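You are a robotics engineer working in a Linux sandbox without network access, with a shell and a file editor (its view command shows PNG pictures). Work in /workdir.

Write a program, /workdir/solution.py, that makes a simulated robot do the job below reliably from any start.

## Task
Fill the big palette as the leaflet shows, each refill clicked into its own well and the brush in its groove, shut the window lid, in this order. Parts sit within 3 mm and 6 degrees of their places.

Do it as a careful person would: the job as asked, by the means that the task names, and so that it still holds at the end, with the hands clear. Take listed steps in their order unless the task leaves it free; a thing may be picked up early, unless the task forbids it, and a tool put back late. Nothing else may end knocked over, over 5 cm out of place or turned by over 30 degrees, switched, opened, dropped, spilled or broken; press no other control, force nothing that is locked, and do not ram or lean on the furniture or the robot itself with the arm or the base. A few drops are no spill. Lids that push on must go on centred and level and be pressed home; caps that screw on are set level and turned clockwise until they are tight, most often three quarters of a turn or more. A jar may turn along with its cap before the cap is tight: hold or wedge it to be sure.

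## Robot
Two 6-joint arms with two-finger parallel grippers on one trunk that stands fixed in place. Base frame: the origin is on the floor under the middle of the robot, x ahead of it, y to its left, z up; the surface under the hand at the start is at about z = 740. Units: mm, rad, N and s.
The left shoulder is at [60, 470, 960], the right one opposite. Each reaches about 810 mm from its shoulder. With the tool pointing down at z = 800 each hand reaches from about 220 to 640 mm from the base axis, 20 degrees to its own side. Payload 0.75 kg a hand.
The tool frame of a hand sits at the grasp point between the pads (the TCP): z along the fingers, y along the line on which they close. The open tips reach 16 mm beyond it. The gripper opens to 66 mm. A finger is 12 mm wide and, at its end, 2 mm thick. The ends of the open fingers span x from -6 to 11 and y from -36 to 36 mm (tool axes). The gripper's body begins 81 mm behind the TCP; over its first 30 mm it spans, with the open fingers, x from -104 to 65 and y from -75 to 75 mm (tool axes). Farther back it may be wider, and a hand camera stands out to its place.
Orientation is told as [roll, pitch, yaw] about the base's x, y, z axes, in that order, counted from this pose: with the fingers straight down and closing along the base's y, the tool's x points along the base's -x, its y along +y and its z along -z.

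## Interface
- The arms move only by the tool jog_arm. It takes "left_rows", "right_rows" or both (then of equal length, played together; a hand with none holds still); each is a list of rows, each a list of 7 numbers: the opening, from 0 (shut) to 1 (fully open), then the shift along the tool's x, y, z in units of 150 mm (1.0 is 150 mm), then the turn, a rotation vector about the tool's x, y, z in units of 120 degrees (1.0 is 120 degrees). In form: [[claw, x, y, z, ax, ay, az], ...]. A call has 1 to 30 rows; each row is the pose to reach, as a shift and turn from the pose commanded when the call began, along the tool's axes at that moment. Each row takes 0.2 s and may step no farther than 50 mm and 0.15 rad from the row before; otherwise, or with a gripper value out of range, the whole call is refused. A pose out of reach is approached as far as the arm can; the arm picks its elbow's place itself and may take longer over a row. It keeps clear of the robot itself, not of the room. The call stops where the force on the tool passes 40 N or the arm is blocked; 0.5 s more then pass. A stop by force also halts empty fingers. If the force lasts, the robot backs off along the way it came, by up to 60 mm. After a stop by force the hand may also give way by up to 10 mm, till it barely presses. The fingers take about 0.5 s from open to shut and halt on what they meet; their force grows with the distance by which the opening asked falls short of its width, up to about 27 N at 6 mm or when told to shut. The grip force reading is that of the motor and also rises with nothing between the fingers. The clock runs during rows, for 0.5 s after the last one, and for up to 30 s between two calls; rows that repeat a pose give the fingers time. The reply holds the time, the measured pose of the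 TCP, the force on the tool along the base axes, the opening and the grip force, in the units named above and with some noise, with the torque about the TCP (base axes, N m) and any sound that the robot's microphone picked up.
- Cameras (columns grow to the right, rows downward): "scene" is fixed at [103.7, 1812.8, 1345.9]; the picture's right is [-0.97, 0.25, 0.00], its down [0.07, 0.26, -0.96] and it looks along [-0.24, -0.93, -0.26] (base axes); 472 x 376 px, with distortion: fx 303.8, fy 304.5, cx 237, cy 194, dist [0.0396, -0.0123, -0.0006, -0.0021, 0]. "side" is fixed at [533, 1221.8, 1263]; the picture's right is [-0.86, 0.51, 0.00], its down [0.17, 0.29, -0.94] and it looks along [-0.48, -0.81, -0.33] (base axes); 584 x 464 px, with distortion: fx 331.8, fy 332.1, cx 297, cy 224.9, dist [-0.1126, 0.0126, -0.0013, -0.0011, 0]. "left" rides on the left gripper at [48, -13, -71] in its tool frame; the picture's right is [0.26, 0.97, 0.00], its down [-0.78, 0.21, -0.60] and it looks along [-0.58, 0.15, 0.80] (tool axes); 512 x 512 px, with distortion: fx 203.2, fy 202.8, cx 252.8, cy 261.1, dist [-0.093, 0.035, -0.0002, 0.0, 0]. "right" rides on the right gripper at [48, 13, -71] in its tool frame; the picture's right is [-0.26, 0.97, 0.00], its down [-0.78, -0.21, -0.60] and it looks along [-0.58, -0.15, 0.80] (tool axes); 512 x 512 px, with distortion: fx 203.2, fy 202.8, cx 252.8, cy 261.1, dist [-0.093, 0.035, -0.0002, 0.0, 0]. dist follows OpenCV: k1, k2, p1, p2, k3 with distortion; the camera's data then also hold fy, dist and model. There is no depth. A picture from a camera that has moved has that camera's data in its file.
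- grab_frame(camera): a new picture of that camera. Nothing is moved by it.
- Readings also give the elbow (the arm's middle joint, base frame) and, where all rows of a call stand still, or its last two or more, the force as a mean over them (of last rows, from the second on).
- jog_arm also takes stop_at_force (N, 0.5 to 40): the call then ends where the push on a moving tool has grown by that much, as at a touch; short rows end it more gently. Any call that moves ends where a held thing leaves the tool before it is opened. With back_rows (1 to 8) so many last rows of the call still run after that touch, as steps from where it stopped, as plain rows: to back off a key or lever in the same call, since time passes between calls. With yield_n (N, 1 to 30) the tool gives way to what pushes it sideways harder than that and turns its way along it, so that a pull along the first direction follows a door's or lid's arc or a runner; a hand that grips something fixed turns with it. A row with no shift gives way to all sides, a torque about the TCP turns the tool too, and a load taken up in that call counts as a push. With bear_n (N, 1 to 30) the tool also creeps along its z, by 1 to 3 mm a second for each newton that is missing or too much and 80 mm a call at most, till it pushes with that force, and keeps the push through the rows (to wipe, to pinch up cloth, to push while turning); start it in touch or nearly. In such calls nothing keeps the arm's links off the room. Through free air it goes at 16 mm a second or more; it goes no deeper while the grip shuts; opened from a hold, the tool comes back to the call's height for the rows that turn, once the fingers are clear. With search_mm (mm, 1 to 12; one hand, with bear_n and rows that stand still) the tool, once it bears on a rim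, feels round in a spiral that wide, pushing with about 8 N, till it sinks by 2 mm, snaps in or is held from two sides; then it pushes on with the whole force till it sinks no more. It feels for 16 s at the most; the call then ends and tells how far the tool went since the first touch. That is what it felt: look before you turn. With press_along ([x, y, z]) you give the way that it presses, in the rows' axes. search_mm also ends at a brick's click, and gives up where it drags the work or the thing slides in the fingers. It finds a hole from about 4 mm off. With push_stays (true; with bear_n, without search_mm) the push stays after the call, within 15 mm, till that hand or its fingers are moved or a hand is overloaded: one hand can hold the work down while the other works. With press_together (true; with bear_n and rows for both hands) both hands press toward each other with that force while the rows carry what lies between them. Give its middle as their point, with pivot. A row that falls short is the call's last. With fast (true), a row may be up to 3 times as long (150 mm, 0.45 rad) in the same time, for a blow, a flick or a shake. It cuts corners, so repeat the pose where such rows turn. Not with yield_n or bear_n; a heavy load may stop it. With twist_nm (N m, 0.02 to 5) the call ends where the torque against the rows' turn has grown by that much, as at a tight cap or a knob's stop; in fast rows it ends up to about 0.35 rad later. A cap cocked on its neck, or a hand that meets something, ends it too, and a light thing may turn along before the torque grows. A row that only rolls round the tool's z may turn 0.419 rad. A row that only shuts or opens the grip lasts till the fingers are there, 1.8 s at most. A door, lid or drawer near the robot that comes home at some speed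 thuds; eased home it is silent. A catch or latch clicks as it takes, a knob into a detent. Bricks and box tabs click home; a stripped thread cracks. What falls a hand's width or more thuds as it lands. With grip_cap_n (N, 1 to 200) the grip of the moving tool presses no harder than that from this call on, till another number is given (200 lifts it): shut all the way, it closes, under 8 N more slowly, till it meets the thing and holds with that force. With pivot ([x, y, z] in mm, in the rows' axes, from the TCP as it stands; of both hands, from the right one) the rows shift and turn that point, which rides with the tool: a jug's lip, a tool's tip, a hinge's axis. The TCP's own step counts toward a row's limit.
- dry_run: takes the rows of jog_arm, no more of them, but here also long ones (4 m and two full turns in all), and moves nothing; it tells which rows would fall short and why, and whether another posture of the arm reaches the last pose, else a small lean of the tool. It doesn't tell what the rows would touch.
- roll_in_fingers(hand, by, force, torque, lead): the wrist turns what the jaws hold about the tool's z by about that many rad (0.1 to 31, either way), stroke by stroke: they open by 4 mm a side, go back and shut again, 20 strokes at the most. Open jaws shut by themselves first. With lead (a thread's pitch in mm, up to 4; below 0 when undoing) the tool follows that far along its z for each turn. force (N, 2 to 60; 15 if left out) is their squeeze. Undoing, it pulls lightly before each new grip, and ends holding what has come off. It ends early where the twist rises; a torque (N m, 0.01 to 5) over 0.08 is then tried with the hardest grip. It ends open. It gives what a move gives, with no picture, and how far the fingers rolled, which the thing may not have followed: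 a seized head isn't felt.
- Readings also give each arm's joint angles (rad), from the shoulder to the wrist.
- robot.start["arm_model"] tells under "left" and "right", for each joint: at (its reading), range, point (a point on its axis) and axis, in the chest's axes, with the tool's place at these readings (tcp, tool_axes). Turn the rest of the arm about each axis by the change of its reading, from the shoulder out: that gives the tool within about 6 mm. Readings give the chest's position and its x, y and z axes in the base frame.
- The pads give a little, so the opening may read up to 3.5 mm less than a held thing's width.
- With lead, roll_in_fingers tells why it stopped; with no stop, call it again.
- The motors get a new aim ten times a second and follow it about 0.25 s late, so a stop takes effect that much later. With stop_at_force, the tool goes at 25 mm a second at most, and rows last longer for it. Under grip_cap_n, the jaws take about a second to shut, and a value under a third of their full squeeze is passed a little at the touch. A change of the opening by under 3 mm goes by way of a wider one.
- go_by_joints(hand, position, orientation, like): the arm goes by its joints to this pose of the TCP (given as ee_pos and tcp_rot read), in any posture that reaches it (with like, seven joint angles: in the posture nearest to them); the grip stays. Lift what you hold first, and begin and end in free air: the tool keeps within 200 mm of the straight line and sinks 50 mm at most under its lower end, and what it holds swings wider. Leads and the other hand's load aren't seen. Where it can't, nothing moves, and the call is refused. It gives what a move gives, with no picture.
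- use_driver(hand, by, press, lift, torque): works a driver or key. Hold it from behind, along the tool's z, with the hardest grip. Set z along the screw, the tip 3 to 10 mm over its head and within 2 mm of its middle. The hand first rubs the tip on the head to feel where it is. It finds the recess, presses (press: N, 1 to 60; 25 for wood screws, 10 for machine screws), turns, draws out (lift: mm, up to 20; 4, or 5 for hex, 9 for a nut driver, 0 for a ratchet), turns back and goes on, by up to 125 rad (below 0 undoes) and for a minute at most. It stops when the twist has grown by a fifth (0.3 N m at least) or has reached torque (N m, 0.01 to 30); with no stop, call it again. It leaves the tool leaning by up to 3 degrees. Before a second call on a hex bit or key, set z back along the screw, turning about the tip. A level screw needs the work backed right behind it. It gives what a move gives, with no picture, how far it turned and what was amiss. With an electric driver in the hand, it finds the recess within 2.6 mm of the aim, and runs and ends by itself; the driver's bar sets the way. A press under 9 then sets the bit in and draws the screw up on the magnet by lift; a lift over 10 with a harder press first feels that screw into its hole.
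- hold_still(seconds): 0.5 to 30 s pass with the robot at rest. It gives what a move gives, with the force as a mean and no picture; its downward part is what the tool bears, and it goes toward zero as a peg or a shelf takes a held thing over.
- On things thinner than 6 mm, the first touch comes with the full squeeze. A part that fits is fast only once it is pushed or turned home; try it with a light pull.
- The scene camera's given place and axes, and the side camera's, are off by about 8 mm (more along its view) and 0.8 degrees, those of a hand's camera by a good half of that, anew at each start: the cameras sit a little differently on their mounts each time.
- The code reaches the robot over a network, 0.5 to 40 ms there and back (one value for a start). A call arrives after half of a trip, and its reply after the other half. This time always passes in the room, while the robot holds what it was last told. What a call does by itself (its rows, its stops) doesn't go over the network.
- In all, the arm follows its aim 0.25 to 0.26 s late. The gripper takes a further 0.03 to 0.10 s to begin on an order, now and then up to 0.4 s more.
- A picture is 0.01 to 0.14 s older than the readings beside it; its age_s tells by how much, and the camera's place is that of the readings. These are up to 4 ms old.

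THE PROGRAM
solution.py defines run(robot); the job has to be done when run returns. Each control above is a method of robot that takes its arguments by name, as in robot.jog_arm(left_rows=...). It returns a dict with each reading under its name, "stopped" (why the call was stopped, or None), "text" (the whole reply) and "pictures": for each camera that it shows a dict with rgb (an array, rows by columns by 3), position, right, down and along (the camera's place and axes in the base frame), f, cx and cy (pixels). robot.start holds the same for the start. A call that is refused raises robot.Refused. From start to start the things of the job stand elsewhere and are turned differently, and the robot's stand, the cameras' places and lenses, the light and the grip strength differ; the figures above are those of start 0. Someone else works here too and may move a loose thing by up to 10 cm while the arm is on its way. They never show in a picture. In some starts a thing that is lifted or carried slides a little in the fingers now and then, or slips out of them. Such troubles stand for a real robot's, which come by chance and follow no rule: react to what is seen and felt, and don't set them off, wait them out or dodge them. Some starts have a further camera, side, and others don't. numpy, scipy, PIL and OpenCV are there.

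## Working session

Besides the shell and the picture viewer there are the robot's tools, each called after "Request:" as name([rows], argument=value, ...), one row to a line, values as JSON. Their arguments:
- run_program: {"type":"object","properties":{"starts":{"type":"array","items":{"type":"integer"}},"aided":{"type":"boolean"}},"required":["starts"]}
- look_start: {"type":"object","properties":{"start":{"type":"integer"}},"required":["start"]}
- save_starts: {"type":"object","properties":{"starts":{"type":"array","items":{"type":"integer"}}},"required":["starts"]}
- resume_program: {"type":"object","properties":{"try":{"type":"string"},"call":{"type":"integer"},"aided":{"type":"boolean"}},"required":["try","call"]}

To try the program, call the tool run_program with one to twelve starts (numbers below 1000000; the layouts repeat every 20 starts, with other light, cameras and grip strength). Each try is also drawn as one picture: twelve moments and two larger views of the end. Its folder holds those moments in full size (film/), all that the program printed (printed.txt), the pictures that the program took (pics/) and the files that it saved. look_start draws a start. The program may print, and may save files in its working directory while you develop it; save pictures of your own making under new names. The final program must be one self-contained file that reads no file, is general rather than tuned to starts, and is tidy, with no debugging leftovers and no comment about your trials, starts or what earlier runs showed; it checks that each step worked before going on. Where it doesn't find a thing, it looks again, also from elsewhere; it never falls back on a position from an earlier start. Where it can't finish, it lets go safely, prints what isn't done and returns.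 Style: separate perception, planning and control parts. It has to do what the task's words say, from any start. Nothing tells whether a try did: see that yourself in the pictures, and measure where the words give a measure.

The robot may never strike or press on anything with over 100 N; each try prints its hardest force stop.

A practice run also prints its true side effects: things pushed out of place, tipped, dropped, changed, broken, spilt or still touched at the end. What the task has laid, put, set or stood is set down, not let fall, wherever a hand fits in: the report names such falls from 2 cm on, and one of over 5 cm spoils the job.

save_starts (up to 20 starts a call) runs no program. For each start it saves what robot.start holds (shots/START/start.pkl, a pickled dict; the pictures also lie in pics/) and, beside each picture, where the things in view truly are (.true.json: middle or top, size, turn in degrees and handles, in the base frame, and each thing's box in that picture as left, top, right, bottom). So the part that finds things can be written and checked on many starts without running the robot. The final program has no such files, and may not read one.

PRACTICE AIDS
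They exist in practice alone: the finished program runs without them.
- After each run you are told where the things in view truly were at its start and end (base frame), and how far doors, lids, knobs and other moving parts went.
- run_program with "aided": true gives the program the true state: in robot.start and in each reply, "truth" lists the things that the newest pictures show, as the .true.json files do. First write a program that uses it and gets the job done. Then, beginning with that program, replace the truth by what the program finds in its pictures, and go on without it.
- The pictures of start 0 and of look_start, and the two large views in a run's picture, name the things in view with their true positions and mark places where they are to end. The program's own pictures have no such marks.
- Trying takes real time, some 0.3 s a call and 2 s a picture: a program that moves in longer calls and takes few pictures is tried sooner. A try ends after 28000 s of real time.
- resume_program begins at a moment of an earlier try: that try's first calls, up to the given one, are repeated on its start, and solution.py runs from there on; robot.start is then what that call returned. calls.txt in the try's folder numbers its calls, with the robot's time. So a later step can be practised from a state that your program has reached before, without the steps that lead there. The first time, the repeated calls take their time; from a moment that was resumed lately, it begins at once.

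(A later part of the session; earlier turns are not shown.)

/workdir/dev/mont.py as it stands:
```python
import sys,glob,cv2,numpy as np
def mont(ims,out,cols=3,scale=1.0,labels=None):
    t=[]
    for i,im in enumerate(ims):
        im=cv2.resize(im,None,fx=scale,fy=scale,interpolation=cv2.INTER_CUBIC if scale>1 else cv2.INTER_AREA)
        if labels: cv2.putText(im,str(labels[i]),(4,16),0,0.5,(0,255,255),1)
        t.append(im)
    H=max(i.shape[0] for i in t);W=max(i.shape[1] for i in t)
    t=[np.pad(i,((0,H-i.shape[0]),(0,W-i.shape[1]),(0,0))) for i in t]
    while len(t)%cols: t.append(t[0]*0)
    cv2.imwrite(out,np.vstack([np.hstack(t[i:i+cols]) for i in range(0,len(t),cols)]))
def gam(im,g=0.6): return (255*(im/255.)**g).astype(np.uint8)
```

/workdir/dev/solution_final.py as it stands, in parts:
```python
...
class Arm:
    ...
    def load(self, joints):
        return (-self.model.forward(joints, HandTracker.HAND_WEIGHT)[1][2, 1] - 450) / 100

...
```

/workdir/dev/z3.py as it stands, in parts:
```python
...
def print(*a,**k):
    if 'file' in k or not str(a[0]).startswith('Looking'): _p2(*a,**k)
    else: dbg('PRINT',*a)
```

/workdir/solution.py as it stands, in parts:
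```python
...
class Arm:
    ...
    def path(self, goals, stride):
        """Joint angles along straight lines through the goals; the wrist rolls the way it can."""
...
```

View /workdir/v/a.png

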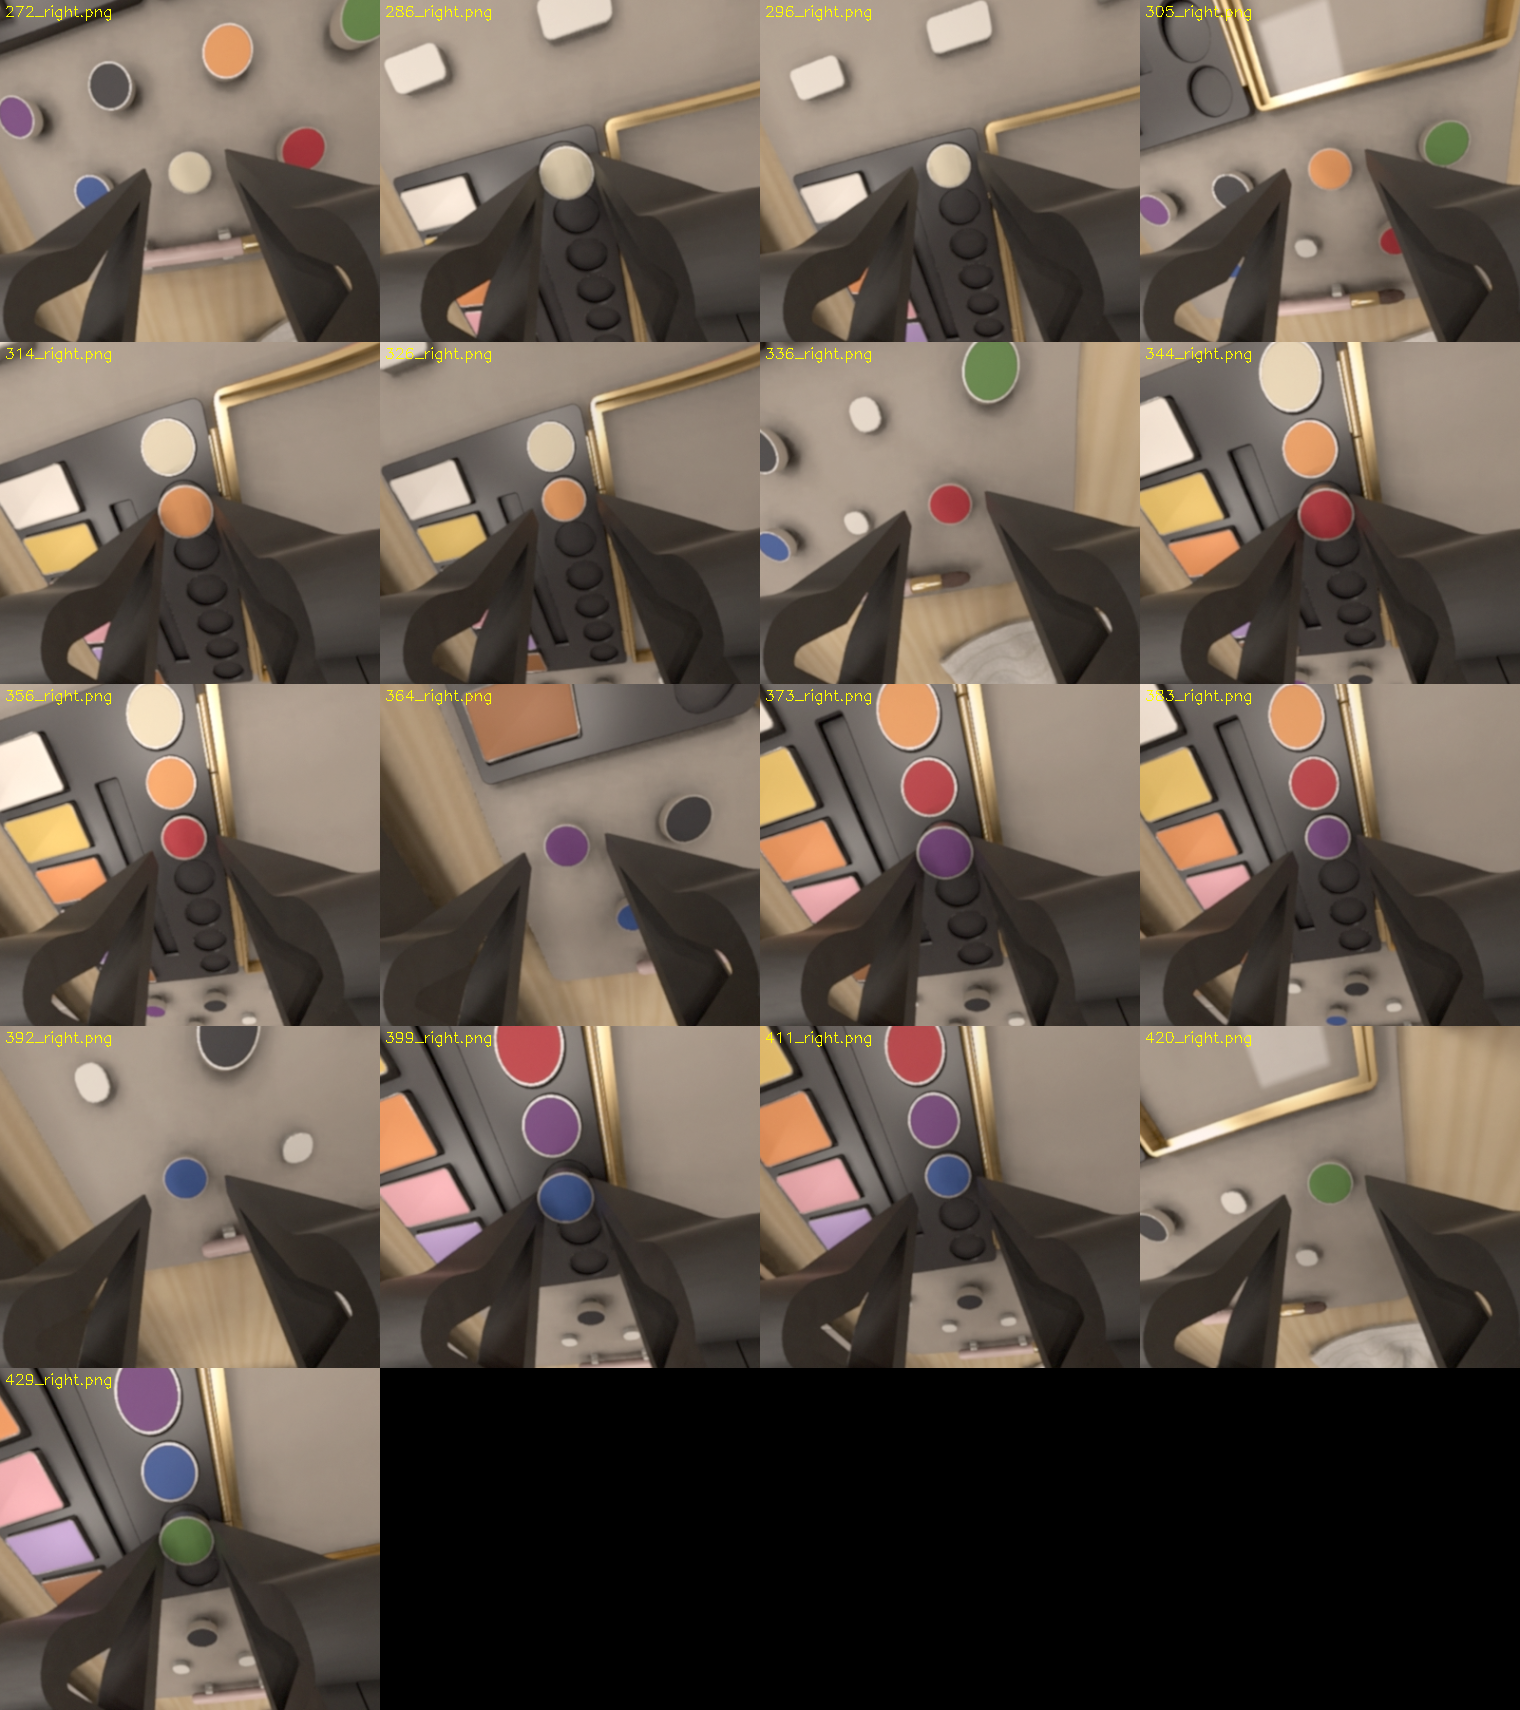

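```bash
cd /workdir; cat > /tmp/m.py <<'E'
import sys; sys.path.insert(0,'/workdir/dev')
from mont import *
ims=[];lab=[]
ps=[p for p in sorted(glob.glob('/workdir/runs/043_start1214/pics/*.png')) if 140<=int(p.split('/')[-1][:3])<=265]
for p in ps:
    ims.append(gam(cv2.imread(p),.7)[60:420,60:460]);lab.append(p.split('/')[-1])
mont(ims,'/workdir/v/a.png',4,0.95,lab)
E
python3 /tmp/m.py; sed -n 135,245p runs/043_start1214/calls.txt | cut -c1-60 | paste - - - -; sed -n 1688,1878p solution.py
```

```text
135 199.7 s jog_arm	136 200.8 s jog_arm	137 202.2 s jog_arm	138 207.6 s jog_arm
139 209.1 s jog_arm	140 212.8 s jog_arm	141 212.8 s grab_frame	142 218.1 s jog_arm
143 219.7 s jog_arm	144 222.3 s jog_arm	145 222.3 s grab_frame	146 229.7 s jog_arm
147 229.8 s grab_frame	148 231.1 s jog_arm	149 232.2 s jog_arm	150 234.2 s jog_arm
151 235.9 s jog_arm	152 239.7 s jog_arm	153 240.7 s jog_arm	154 240.7 s grab_frame
155 242.0 s jog_arm	156 242.9 s jog_arm	157 243.9 s jog_arm	158 244.8 s jog_arm
159 245.8 s jog_arm	160 246.7 s jog_arm	161 247.7 s jog_arm	162 248.6 s jog_arm
163 249.6 s jog_arm	164 250.7 s jog_arm	165 252.3 s jog_arm	166 252.3 s grab_frame
167 256.8 s jog_arm	168 257.8 s jog_arm	169 258.8 s jog_arm	170 259.7 s jog_arm
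171 260.7 s jog_arm	172 262.0 s jog_arm	173 267.1 s jog_arm	174 267.2 s grab_frame
175 268.4 s jog_arm	176 269.5 s jog_arm	177 270.5 s jog_arm	178 272.4 s jog_arm
179 274.0 s jog_arm	180 275.1 s jog_arm	181 276.5 s jog_arm	182 282.1 s jog_arm
183 283.6 s jog_arm	184 287.3 s jog_arm	185 287.3 s grab_frame	186 294.0 s jog_arm
187 295.8 s jog_arm	188 300.5 s jog_arm	189 300.6 s grab_frame	190 301.8 s jog_arm
191 303.2 s jog_arm	192 304.2 s jog_arm	193 305.1 s jog_arm	194 307.1 s jog_arm
195 308.4 s jog_arm	196 309.6 s jog_arm	197 311.0 s jog_arm	198 316.5 s jog_arm
199 318.1 s jog_arm	200 321.8 s jog_arm	201 321.8 s grab_frame	202 328.3 s jog_arm
203 329.8 s jog_arm	204 334.4 s jog_arm	205 334.4 s grab_frame	206 335.6 s jog_arm
207 337.0 s jog_arm	208 338.0 s jog_arm	209 339.9 s jog_arm	210 341.1 s jog_arm
211 344.7 s jog_arm	212 345.7 s jog_arm	213 345.7 s grab_frame	214 346.9 s jog_arm
215 347.9 s jog_arm	216 348.8 s jog_arm	217 349.8 s jog_arm	218 350.7 s jog_arm
219 351.7 s jog_arm	220 352.6 s jog_arm	221 353.6 s jog_arm	222 354.5 s jog_arm
223 355.9 s jog_arm	224 357.3 s jog_arm	225 357.3 s grab_frame	226 361.8 s jog_arm
227 362.8 s jog_arm	228 363.7 s jog_arm	229 364.7 s jog_arm	230 365.6 s jog_arm
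231 367.0 s jog_arm	232 374.6 s jog_arm	233 376.2 s jog_arm	234 380.5 s jog_arm
235 380.6 s grab_frame	236 381.7 s jog_arm	237 383.1 s jog_arm	238 384.1 s jog_arm
239 385.0 s jog_arm	240 386.0 s jog_arm	241 386.9 s jog_arm	242 387.9 s jog_arm
243 388.8 s jog_arm	244 391.0 s jog_arm	245 392.1 s jog_arm	
    def approach(self):
        """Look at the part from just above; tell if it lies as the grip was planned for."""
        arm, part, planned = self.arm, self.part, self.part.place
        arm.claw = (self.width + ROOM_TO_GRIP) / FULL_OPENING
        self.work.travel(arm, raised(planned @ self.grip, self.HOVER))
        view = self.work.look(arm)
        self.accept(view, fit_lying(view, part))
        miss = inverse(planned) @ part.place
        return np.linalg.norm(miss[:3, 3]) < 8 and tilt_of(miss) < 10 * DEG

    def take(self):
        arm, part, goal = self.arm, self.part, self.part.place @ self.grip
        arm.move(raised(goal, 9))
        arm.move(goal, stride=5.0)
        arm.settle(goal, (1.2, 1.2, 0.8), tries=6)
        arm.grip(0, grip_cap_n=self.GRIP_FORCE)
        self.origin, self.held = part.place, inverse(arm.hand) @ part.place
        self.held[1, 3] = 0

    def bring(self, place, into_seat):
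        """Carry the part over a place in the palette's frame; return the hand's goal for it."""
        work, arm, part, goal = self.work, self.arm, self.part, self.work.palette @ place
        stops = self.over(part.place), self.over(goal), raised(goal, 11)
        for stop, stride in zip(stops, (8.0, 20.0, 8.0)):
            self.check_grip()
            try:
                arm.move(stop @ inverse(self.held), stride=stride)
            finally:
                part.place = arm.hand @ self.held
        self.check_grip()
        view = work.look(arm, [part], needs_palette=into_seat)
        part.place = arm.hand @ self.held
        self.accept(view, fit_held(view, part))
        self.held = inverse(arm.hand) @ part.place
        return aligned(arm.hand, part, work.palette @ place)

    def lay(self, goal, into_seat):
        """Lower the part and let go of it. At its seat, nudge it home with light pushes."""
        arm, aim, clicked_in = self.arm, goal, self.work.ears.clicked_in
        for tries_left in (2, 1, 0):
            arm.settle(raised(aim, 5.0), (0.7, 0.7, 1.2), tries=6)
            arm.move(raised(aim, 1.5), free=False)
            arm.push(goal, 2)
            miss = step_between(goal, arm.hand)[:3]
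            is_off = np.abs(miss[:2]).max() > 1.4 and (miss[2] > 1.2 or self.part.shape is BRUSH)
            if self.work.ears.clicked_in > clicked_in or not (into_seat and is_off and tries_left):
                break
            aim = pose(-0.6 * miss * (1, 1, 0)) @ aim
            arm.move(raised(arm.hand, 5.0), free=False)
        for force in (2, 3, 4) * into_seat:
            miss = step_between(goal, arm.hand)[:3]
            is_home = np.abs(miss[:2]).max() < 0.7 and miss[2] < 2.2
            if self.work.ears.clicked_in > clicked_in or is_home:
                break
            arm.push(goal, force)
        arm.push(arm.hand, 1)
        self.let_go()

    def let_go(self):
        hand = self.arm.hand
        self.arm.grip(self.width + ROOM_TO_RELEASE)
        self.arm.move(raised(hand, self.HOVER), free=False, stride=8.0)
        self.work.doubt_palette(1.5, 0.7)

    def put_back(self):
        """After a trouble, set the part down where it was taken, if it is still held."""
        arm, to_hand = self.arm, inverse(self.held)
        if not self.holds():
            return self.let_go()
        stops = self.over(arm.hand @ self.held), self.over(self.origin)
        arm.move(*(stop @ to_hand for stop in stops), stride=20.0)
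        arm.move(raised(self.origin, 9) @ to_hand)
        self.part.place = self.origin
        return self.lay(self.origin @ to_hand, False)

    def move_to(self, place, into_seat):
        """Take the part, lay it at a place in the palette's frame, and see where it lies."""
        clicked_in = self.work.ears.clicked_in
        self.take()
        if self.work.ears.clicked_in > clicked_in:
            self.let_go()
            raise Trouble(f"the {self.part.shape.name} snapped in as it was gripped")
        try:
            self.lay(self.bring(place, into_seat), into_seat)
        except Trouble:
            self.put_back()
            raise
        self.part.place = self.work.palette @ place
        view = self.work.look(self.arm, [self.part], needs_palette=into_seat)
        self.part.place = self.work.palette @ place
        doubt = spread((2.5, 2.5, 0.8), (3, 3, 0.01 if self.part.shape is ROUND else 2))
        self.accept(view, fit_part(view, self.part, doubt))


class Filler:
    """Puts the parts into the palette. The sounds tell how many refills are clicked in."""

    TRIES = 10

    def __init__(self, workplace):
        self.work, self.ears = workplace, workplace.ears
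        self.heard, self.put_in, self.pressed_in_vain = 0, 0, None

    @property
    def refills(self):
        return [part for part in self.work.seated if part.shape is not BRUSH]

    @property
    def has_clicked(self):
        """Tells if the refill that is being put in has been heard to snap."""
        return self.ears.clicked_in > len(self.refills)

    def press(self, arm, part, forces):
        """Press on a refill with the shut fingertips till it clicks, keeping the hand's lean."""
        tilt, clicked_in = math.asin(-arm.hand[2, 0]), self.ears.clicked_in
        goal = pose((self.work.palette @ part.seat)[:3, 3], arm.hand[:3, :3])
        goal = goal @ pose((-TIP_HALF_WIDTH * np.clip(tilt / (5 * DEG), -1, 1), 0, 0))
        arm.grip(0)
        self.work.travel(arm, raised(goal, 6))
        arm.settle(raised(goal, 6), (1.5, 1.5, 2.0), tries=3)
        arm.move(raised(goal, 1.5), free=False)
        for force in forces:
            arm.push(goal, force)
            if self.ears.clicked_in > clicked_in:
                break
        arm.push(arm.hand, 1)
        arm.move(raised(goal, Handling.HOVER), free=False, stride=10.0)
        self.work.doubt_palette(1.0, 0.5)

    def press_loose_refills(self, due):
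        """If a refill was heard to pop out, press on one after the other till so many are in."""
        work = self.work
        for part in reversed(self.refills):
            if self.ears.clicked_in < due and "pop" in self.ears.sounds[self.heard:]:
                arm = work.use(work.nearer_side(part.place[:3, 3]))
                arm.claw = 1.0
                work.travel(arm, viewpoint(arm.tracker.shoulder, part.place[:3, 3], 30.0))
                work.look(arm)
                self.press(arm, part, (7, 12))
        if self.ears.clicked_in < due:
            raise Trouble("a refill does not click in")
        self.put_in = max(self.put_in, due)
        self.ears.count_at_most(self.put_in)
        self.heard = len(self.ears.sounds)

    def lies_home(self, part):
        return is_in_seat(part, self.work.palette, slack=3.0 * self.has_clicked)

    def advance(self, part):
        """Bring a part into its seat, or to a stand that is on its way."""
        work, name = self.work, part.shape.name
        trackers = {side: arm.tracker for side, arm in work.arms.items()}
        transfer, stand = next_transfer(trackers, part, work.palette, work.parts)
        if transfer is None:
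            raise Trouble(f"the {name} lies out of reach")
        handling = Handling(work, part, transfer)
        if not handling.approach():
            return
        if part is self.pressed_in_vain or not self.lies_home(part):
            self.pressed_in_vain = None
            if stand is not None:
                handling.move_to(inverse(work.palette) @ stand @ transfer.turned, False)
                return
            handling.move_to(part.seat @ transfer.turned, True)
            if not self.lies_home(part):
                raise Trouble(f"the {name} does not lie in its place")
        if part.shape is not BRUSH:
            # One that snapped in while it was held is pressed too: the fingers may have lifted it.
            self.pressed_in_vain = part
            self.press(handling.arm, part, (7, 11) if self.has_clicked else (7, 11, 15, 20))
        self.press_loose_refills(len(self.refills) + (part.shape is not BRUSH))
        part.is_seated, self.pressed_in_vain = True, None

    def seat(self, part):
        is_lost = False
        for _ in range(self.TRIES):
            try:
                if is_lost:
                    self.work.seek_part(part)
                self.advance(part)
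                is_lost = False
            except NotFound:
                raise
            except Trouble as trouble:
                print(f"Looking again: {trouble}.")
                is_lost = True
            if part.is_seated:
                return
        raise Trouble(f"one {part.shape.name} would not go into its place")

    def fill(self, parts):
```

View /workdir/v/a.png

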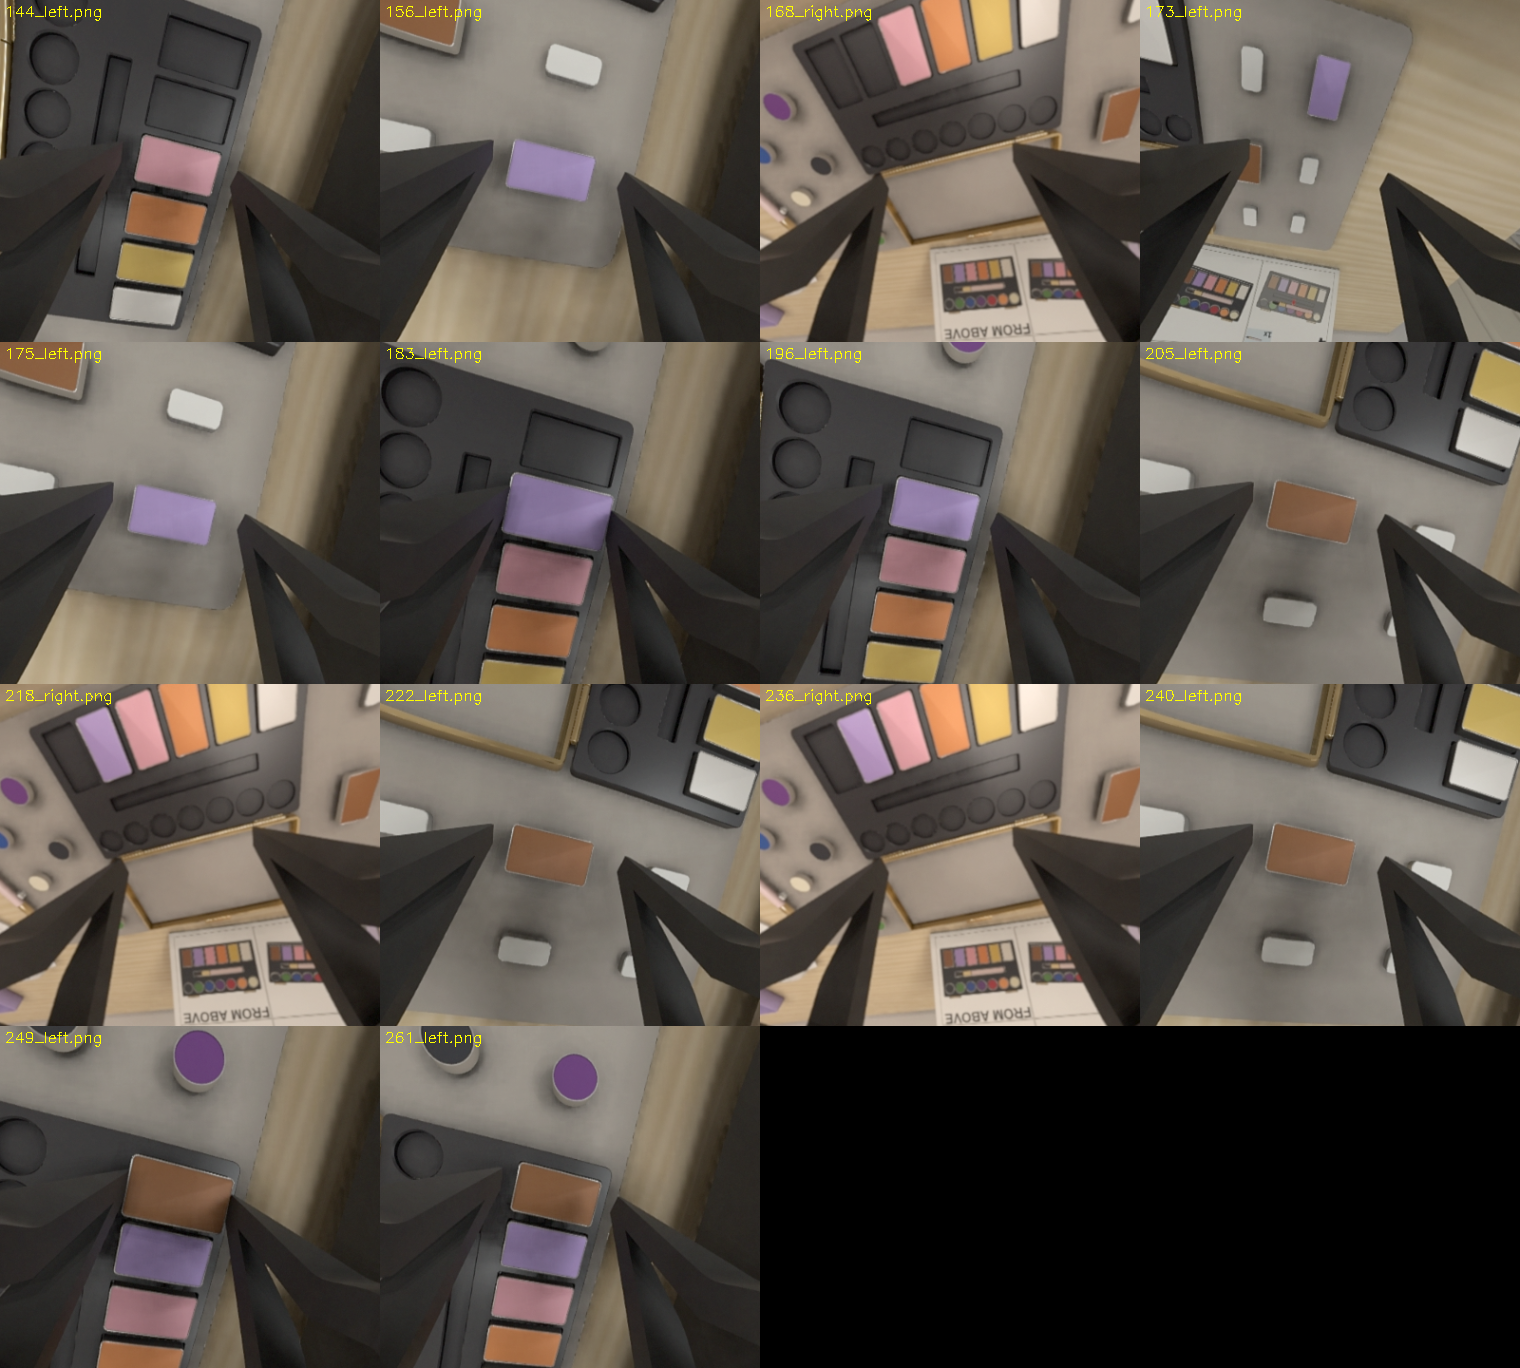

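```bash
cd /workdir; ls shots | head -30; f=$(ls shots/*/pics/*.true.json | head -1); echo $f; python3 - <<'E'
import json,glob
for s in sorted(glob.glob('/workdir/shots/*'))[:20]:
    seen={}
    for f in glob.glob(s+'/pics/*.true.json'):
        d=json.load(open(f))
        items=d if isinstance(d,list) else d.get('things',d)
        for t in (items if isinstance(items,list) else items.values()):
            if isinstance(t,dict): seen[t.get('name')]=t
    if s.endswith('/0'): 
        for k,v in seen.items(): print(k,{a:b for a,b in v.items() if a not in('box',)})
    print(s.split('/')[-1],[(k[:14],v.get('turn',v.get('turn_deg'))) for k,v in seen.items() if k and ('shadow' in k or 'round' in k or 'case' in k or 'palette' in k)])
E
```

```text
0
1
10
11
12
13
14
15
16
17
18
19
2
204
207
209
3
300
301
302
303
304
305
306
307
308
309
310
311
312
shots/0/pics/000_left.true.json
pink eye brush {'name': 'pink eye brush', 'centre': [375.0, -330.0, 761.0], 'size': [140.0, 12.0, 12.0], 'yaw': 0.0, 'tilt': 0, 'foot_top_z': [755.0, 767.0]}
pearl highlighter refill {'name': 'pearl highlighter refill', 'centre': [375.0, 172.0, 759.0], 'size': [28.0, 49.0, 8.0], 'yaw': -90.0, 'tilt': 0, 'foot_top_z': [755.0, 763.0]}
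gold highlighter refill {'name': 'gold highlighter refill', 'centre': [285.0, 105.0, 759.0], 'size': [28.0, 49.0, 8.0], 'yaw': -90.0, 'tilt': 0, 'foot_top_z': [755.0, 763.0]}
copper highlighter refill {'name': 'copper highlighter refill', 'centre': [465.0, 172.0, 759.0], 'size': [28.0, 49.0, 8.0], 'yaw': -90.0, 'tilt': 0, 'foot_top_z': [755.0, 763.0]}
rose highlighter refill {'name': 'rose highlighter refill', 'centre': [465.0, 105.0, 759.0], 'size': [28.0, 49.0, 8.0], 'yaw': -90.0, 'tilt': 0, 'foot_top_z': [755.0, 763.0]}
lilac highlighter refill {'name': 'lilac highlighter refill', 'centre': [285.0, 172.0, 759.0], 'size': [28.0, 49.0, 8.0], 'yaw': -90.0, 'tilt': 0, 'foot_top_z': [755.0, 763.0]}
bronze highlighter refill {'name': 'bronze highlighter refill', 'centre': [375.0, 105.0, 759.0], 'size': [28.0, 49.0, 8.0], 'yaw': -90.0, 'tilt': 0, 'foot_top_z': [755.0, 763.0]}
ivory eyeshadow refill {'name': 'ivory eyeshadow refill', 'centre': [375.0, -272.0, 759.0], 'size': [26.0, 26.0, 8.0], 'yaw': 90.0, 'tilt': 0, 'foot_top_z': [755.0, 763.0]}
peach eyeshadow refill {'name': 'peach eyeshadow refill', 'centre': [409.0, -212.0, 759.0], 'size': [26.0, 26.0, 8.0], 'yaw': 90.0, 'tilt': 0, 'foot_top_z': [755.0, 763.0]}
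cherry eyeshadow refill {'name': 'cherry eyeshadow refill', 'centre': [443.0, -272.0, 759.0], 'size': [26.0, 26.0, 8.0], 'yaw': 90.0, 'tilt': 0, 'foot_top_z': [755.0, 763.0]}
plum eyeshadow refill {'name': 'plum eyeshadow refill', 'centre': [273.0, -212.0, 759.0], 'size': [26.0, 26.0, 8.0], 'yaw': 90.0, 'tilt': 0, 'foot_top_z': [755.0, 763.0]}
navy eyeshadow refill {'name': 'navy eyeshadow refill', 'centre': [307.0, -272.0, 759.0], 'size': [26.0, 26.0, 8.0], 'yaw': 90.0, 'tilt': 0, 'foot_top_z': [755.0, 763.0]}
moss eyeshadow refill {'name': 'moss eyeshadow refill', 'centre': [477.0, -212.0, 759.0], 'size': [26.0, 26.0, 8.0], 'yaw': 90.0, 'tilt': 0, 'foot_top_z': [755.0, 763.0]}
charcoal eyeshadow refill {'name': 'charcoal eyeshadow refill', 'centre': [341.0, -212.0, 759.0], 'size': [26.0, 26.0, 8.0], 'yaw': 90.0, 'tilt': 0, 'foot_top_z': [755.0, 763.0]}
window lid {'name': 'window lid', 'centre': [445.0, -60.0, 750.0], 'handles': [[516.0, -60.0, 758.0]], 'moves': 'turns', 'axis': [0.0, 1.0, 0.0], 'pivot': [375.0, -60.0, 758.0], 'now': 180.0, 'shut_open': [0.0, 180.0]}
big refill palette {'name': 'big refill palette', 'centre': [307.0, -60.0, 754.0], 'size': [222.0, 139.0, 12.0], 'yaw': -90.0, 'tilt': 0, 'foot_top_z': [748.0, 760.0]}
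0 [('ivory eyeshado', None), ('peach eyeshado', None), ('cherry eyeshad', None), ('plum eyeshadow', None), ('navy eyeshadow', None), ('moss eyeshadow', None), ('charcoal eyesh', None), ('big refill pal', None)]
1 [('ivory eyeshado', None), ('peach eyeshado', None), ('cherry eyeshad', None), ('plum eyeshadow', None), ('navy eyeshadow', None), ('moss eyeshadow', None), ('charcoal eyesh', None), ('big refill pal', None)]
10 [('ivory eyeshado', None), ('peach eyeshado', None), ('cherry eyeshad', None), ('plum eyeshadow', None), ('navy eyeshadow', None), ('moss eyeshadow', None), ('charcoal eyesh', None), ('big refill pal', None)]
11 [('ivory eyeshado', None), ('peach eyeshado', None), ('cherry eyeshad', None), ('plum eyeshadow', None), ('navy eyeshadow', None), ('moss eyeshadow', None), ('charcoal eyesh', None), ('big refill pal', None)]
12 [('ivory eyeshado', None), ('peach eyeshado', None), ('cherry eyeshad', None), ('plum eyeshadow', None), ('navy eyeshadow', None), ('moss eyeshadow', None), ('charcoal eyesh', None), ('big refill pal', None)]
13 [('ivory eyeshado', None), ('peach eyeshado', None), ('cherry eyeshad', None), ('navy eyeshadow', None), ('moss eyeshadow', None), ('charcoal eyesh', None), ('big refill pal', None)]
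14 [('ivory eyeshado', None), ('peach eyeshado', None), ('cherry eyeshad', None), ('plum eyeshadow', None), ('navy eyeshadow', None), ('moss eyeshadow', None), ('charcoal eyesh', None), ('big refill pal', None)]
15 [('ivory eyeshado', None), ('peach eyeshado', None), ('cherry eyeshad', None), ('plum eyeshadow', None), ('navy eyeshadow', None), ('moss eyeshadow', None), ('charcoal eyesh', None), ('big refill pal', None)]
16 [('ivory eyeshado', None), ('peach eyeshado', None), ('cherry eyeshad', None), ('plum eyeshadow', None), ('navy eyeshadow', None), ('moss eyeshadow', None), ('charcoal eyesh', None), ('big refill pal', None)]
17 [('ivory eyeshado', None), ('peach eyeshado', None), ('cherry eyeshad', None), ('plum eyeshadow', None), ('navy eyeshadow', None), ('moss eyeshadow', None), ('charcoal eyesh', None), ('big refill pal', None)]
18 [('ivory eyeshado', None), ('peach eyeshado', None), ('cherry eyeshad', None), ('plum eyeshadow', None), ('navy eyeshadow', None), ('moss eyeshadow', None), ('charcoal eyesh', None), ('big refill pal', None)]
19 [('ivory eyeshado', None), ('peach eyeshado', None), ('cherry eyeshad', None), ('plum eyeshadow', None), ('navy eyeshadow', None), ('moss eyeshadow', None), ('charcoal eyesh', None), ('big refill pal', None)]
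2 [('ivory eyeshado', None), ('peach eyeshado', None), ('cherry eyeshad', None), ('plum eyeshadow', None), ('navy eyeshadow', None), ('moss eyeshadow', None), ('charcoal eyesh', None), ('big refill pal', None)]
204 [('ivory eyeshado', None), ('peach eyeshado', None), ('cherry eyeshad', None), ('plum eyeshadow', None), ('navy eyeshadow', None), ('moss eyeshadow', None), ('charcoal eyesh', None), ('big refill pal', None)]
207 [('ivory eyeshado', None), ('peach eyeshado', None), ('cherry eyeshad', None), ('plum eyeshadow', None), ('navy eyeshadow', None), ('moss eyeshadow', None), ('charcoal eyesh', None), ('big refill pal', None)]
209 [('ivory eyeshado', None), ('peach eyeshado', None), ('cherry eyeshad', None), ('plum eyeshadow', None), ('navy eyeshadow', None), ('moss eyeshadow', None), ('charcoal eyesh', None), ('big refill pal', None)]
3 [('ivory eyeshado', None), ('peach eyeshado', None), ('cherry eyeshad', None), ('plum eyeshadow', None), ('navy eyeshadow', None), ('moss eyeshadow', None), ('charcoal eyesh', None), ('big refill pal', None)]
300 [('ivory eyeshado', None), ('peach eyeshado', None), ('cherry eyeshad', None), ('plum eyeshadow', None), ('navy eyeshadow', None), ('moss eyeshadow', None), ('charcoal eyesh', None), ('big refill pal', None)]
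301 [('ivory eyeshado', None), ('peach eyeshado', None), ('cherry eyeshad', None), ('plum eyeshadow', None), ('navy eyeshadow', None), ('moss eyeshadow', None), ('charcoal eyesh', None), ('big refill pal', None)]
302 [('ivory eyeshado', None), ('peach eyeshado', None), ('cherry eyeshad', None), ('plum eyeshadow', None), ('navy eyeshadow', None), ('moss eyeshadow', None), ('charcoal eyesh', None), ('big refill pal', None)]
```

```bash
cd /workdir; md5sum solution.py runs/043_*/solution.py | awk '{print $1}' | sort | uniq -c; python3 -m py_compile solution.py && echo compiles; grep -nE "open\(|truth|pickle|imwrite|imread" solution.py; tail -qn1 runs/043_*/printed.txt | sort | uniq -c
```

```text
     13 f172c40e6bde74d3f968c9719ae3b510
compiles
     12 Done: the refills and the brush are in place, and the lid is shut.
```

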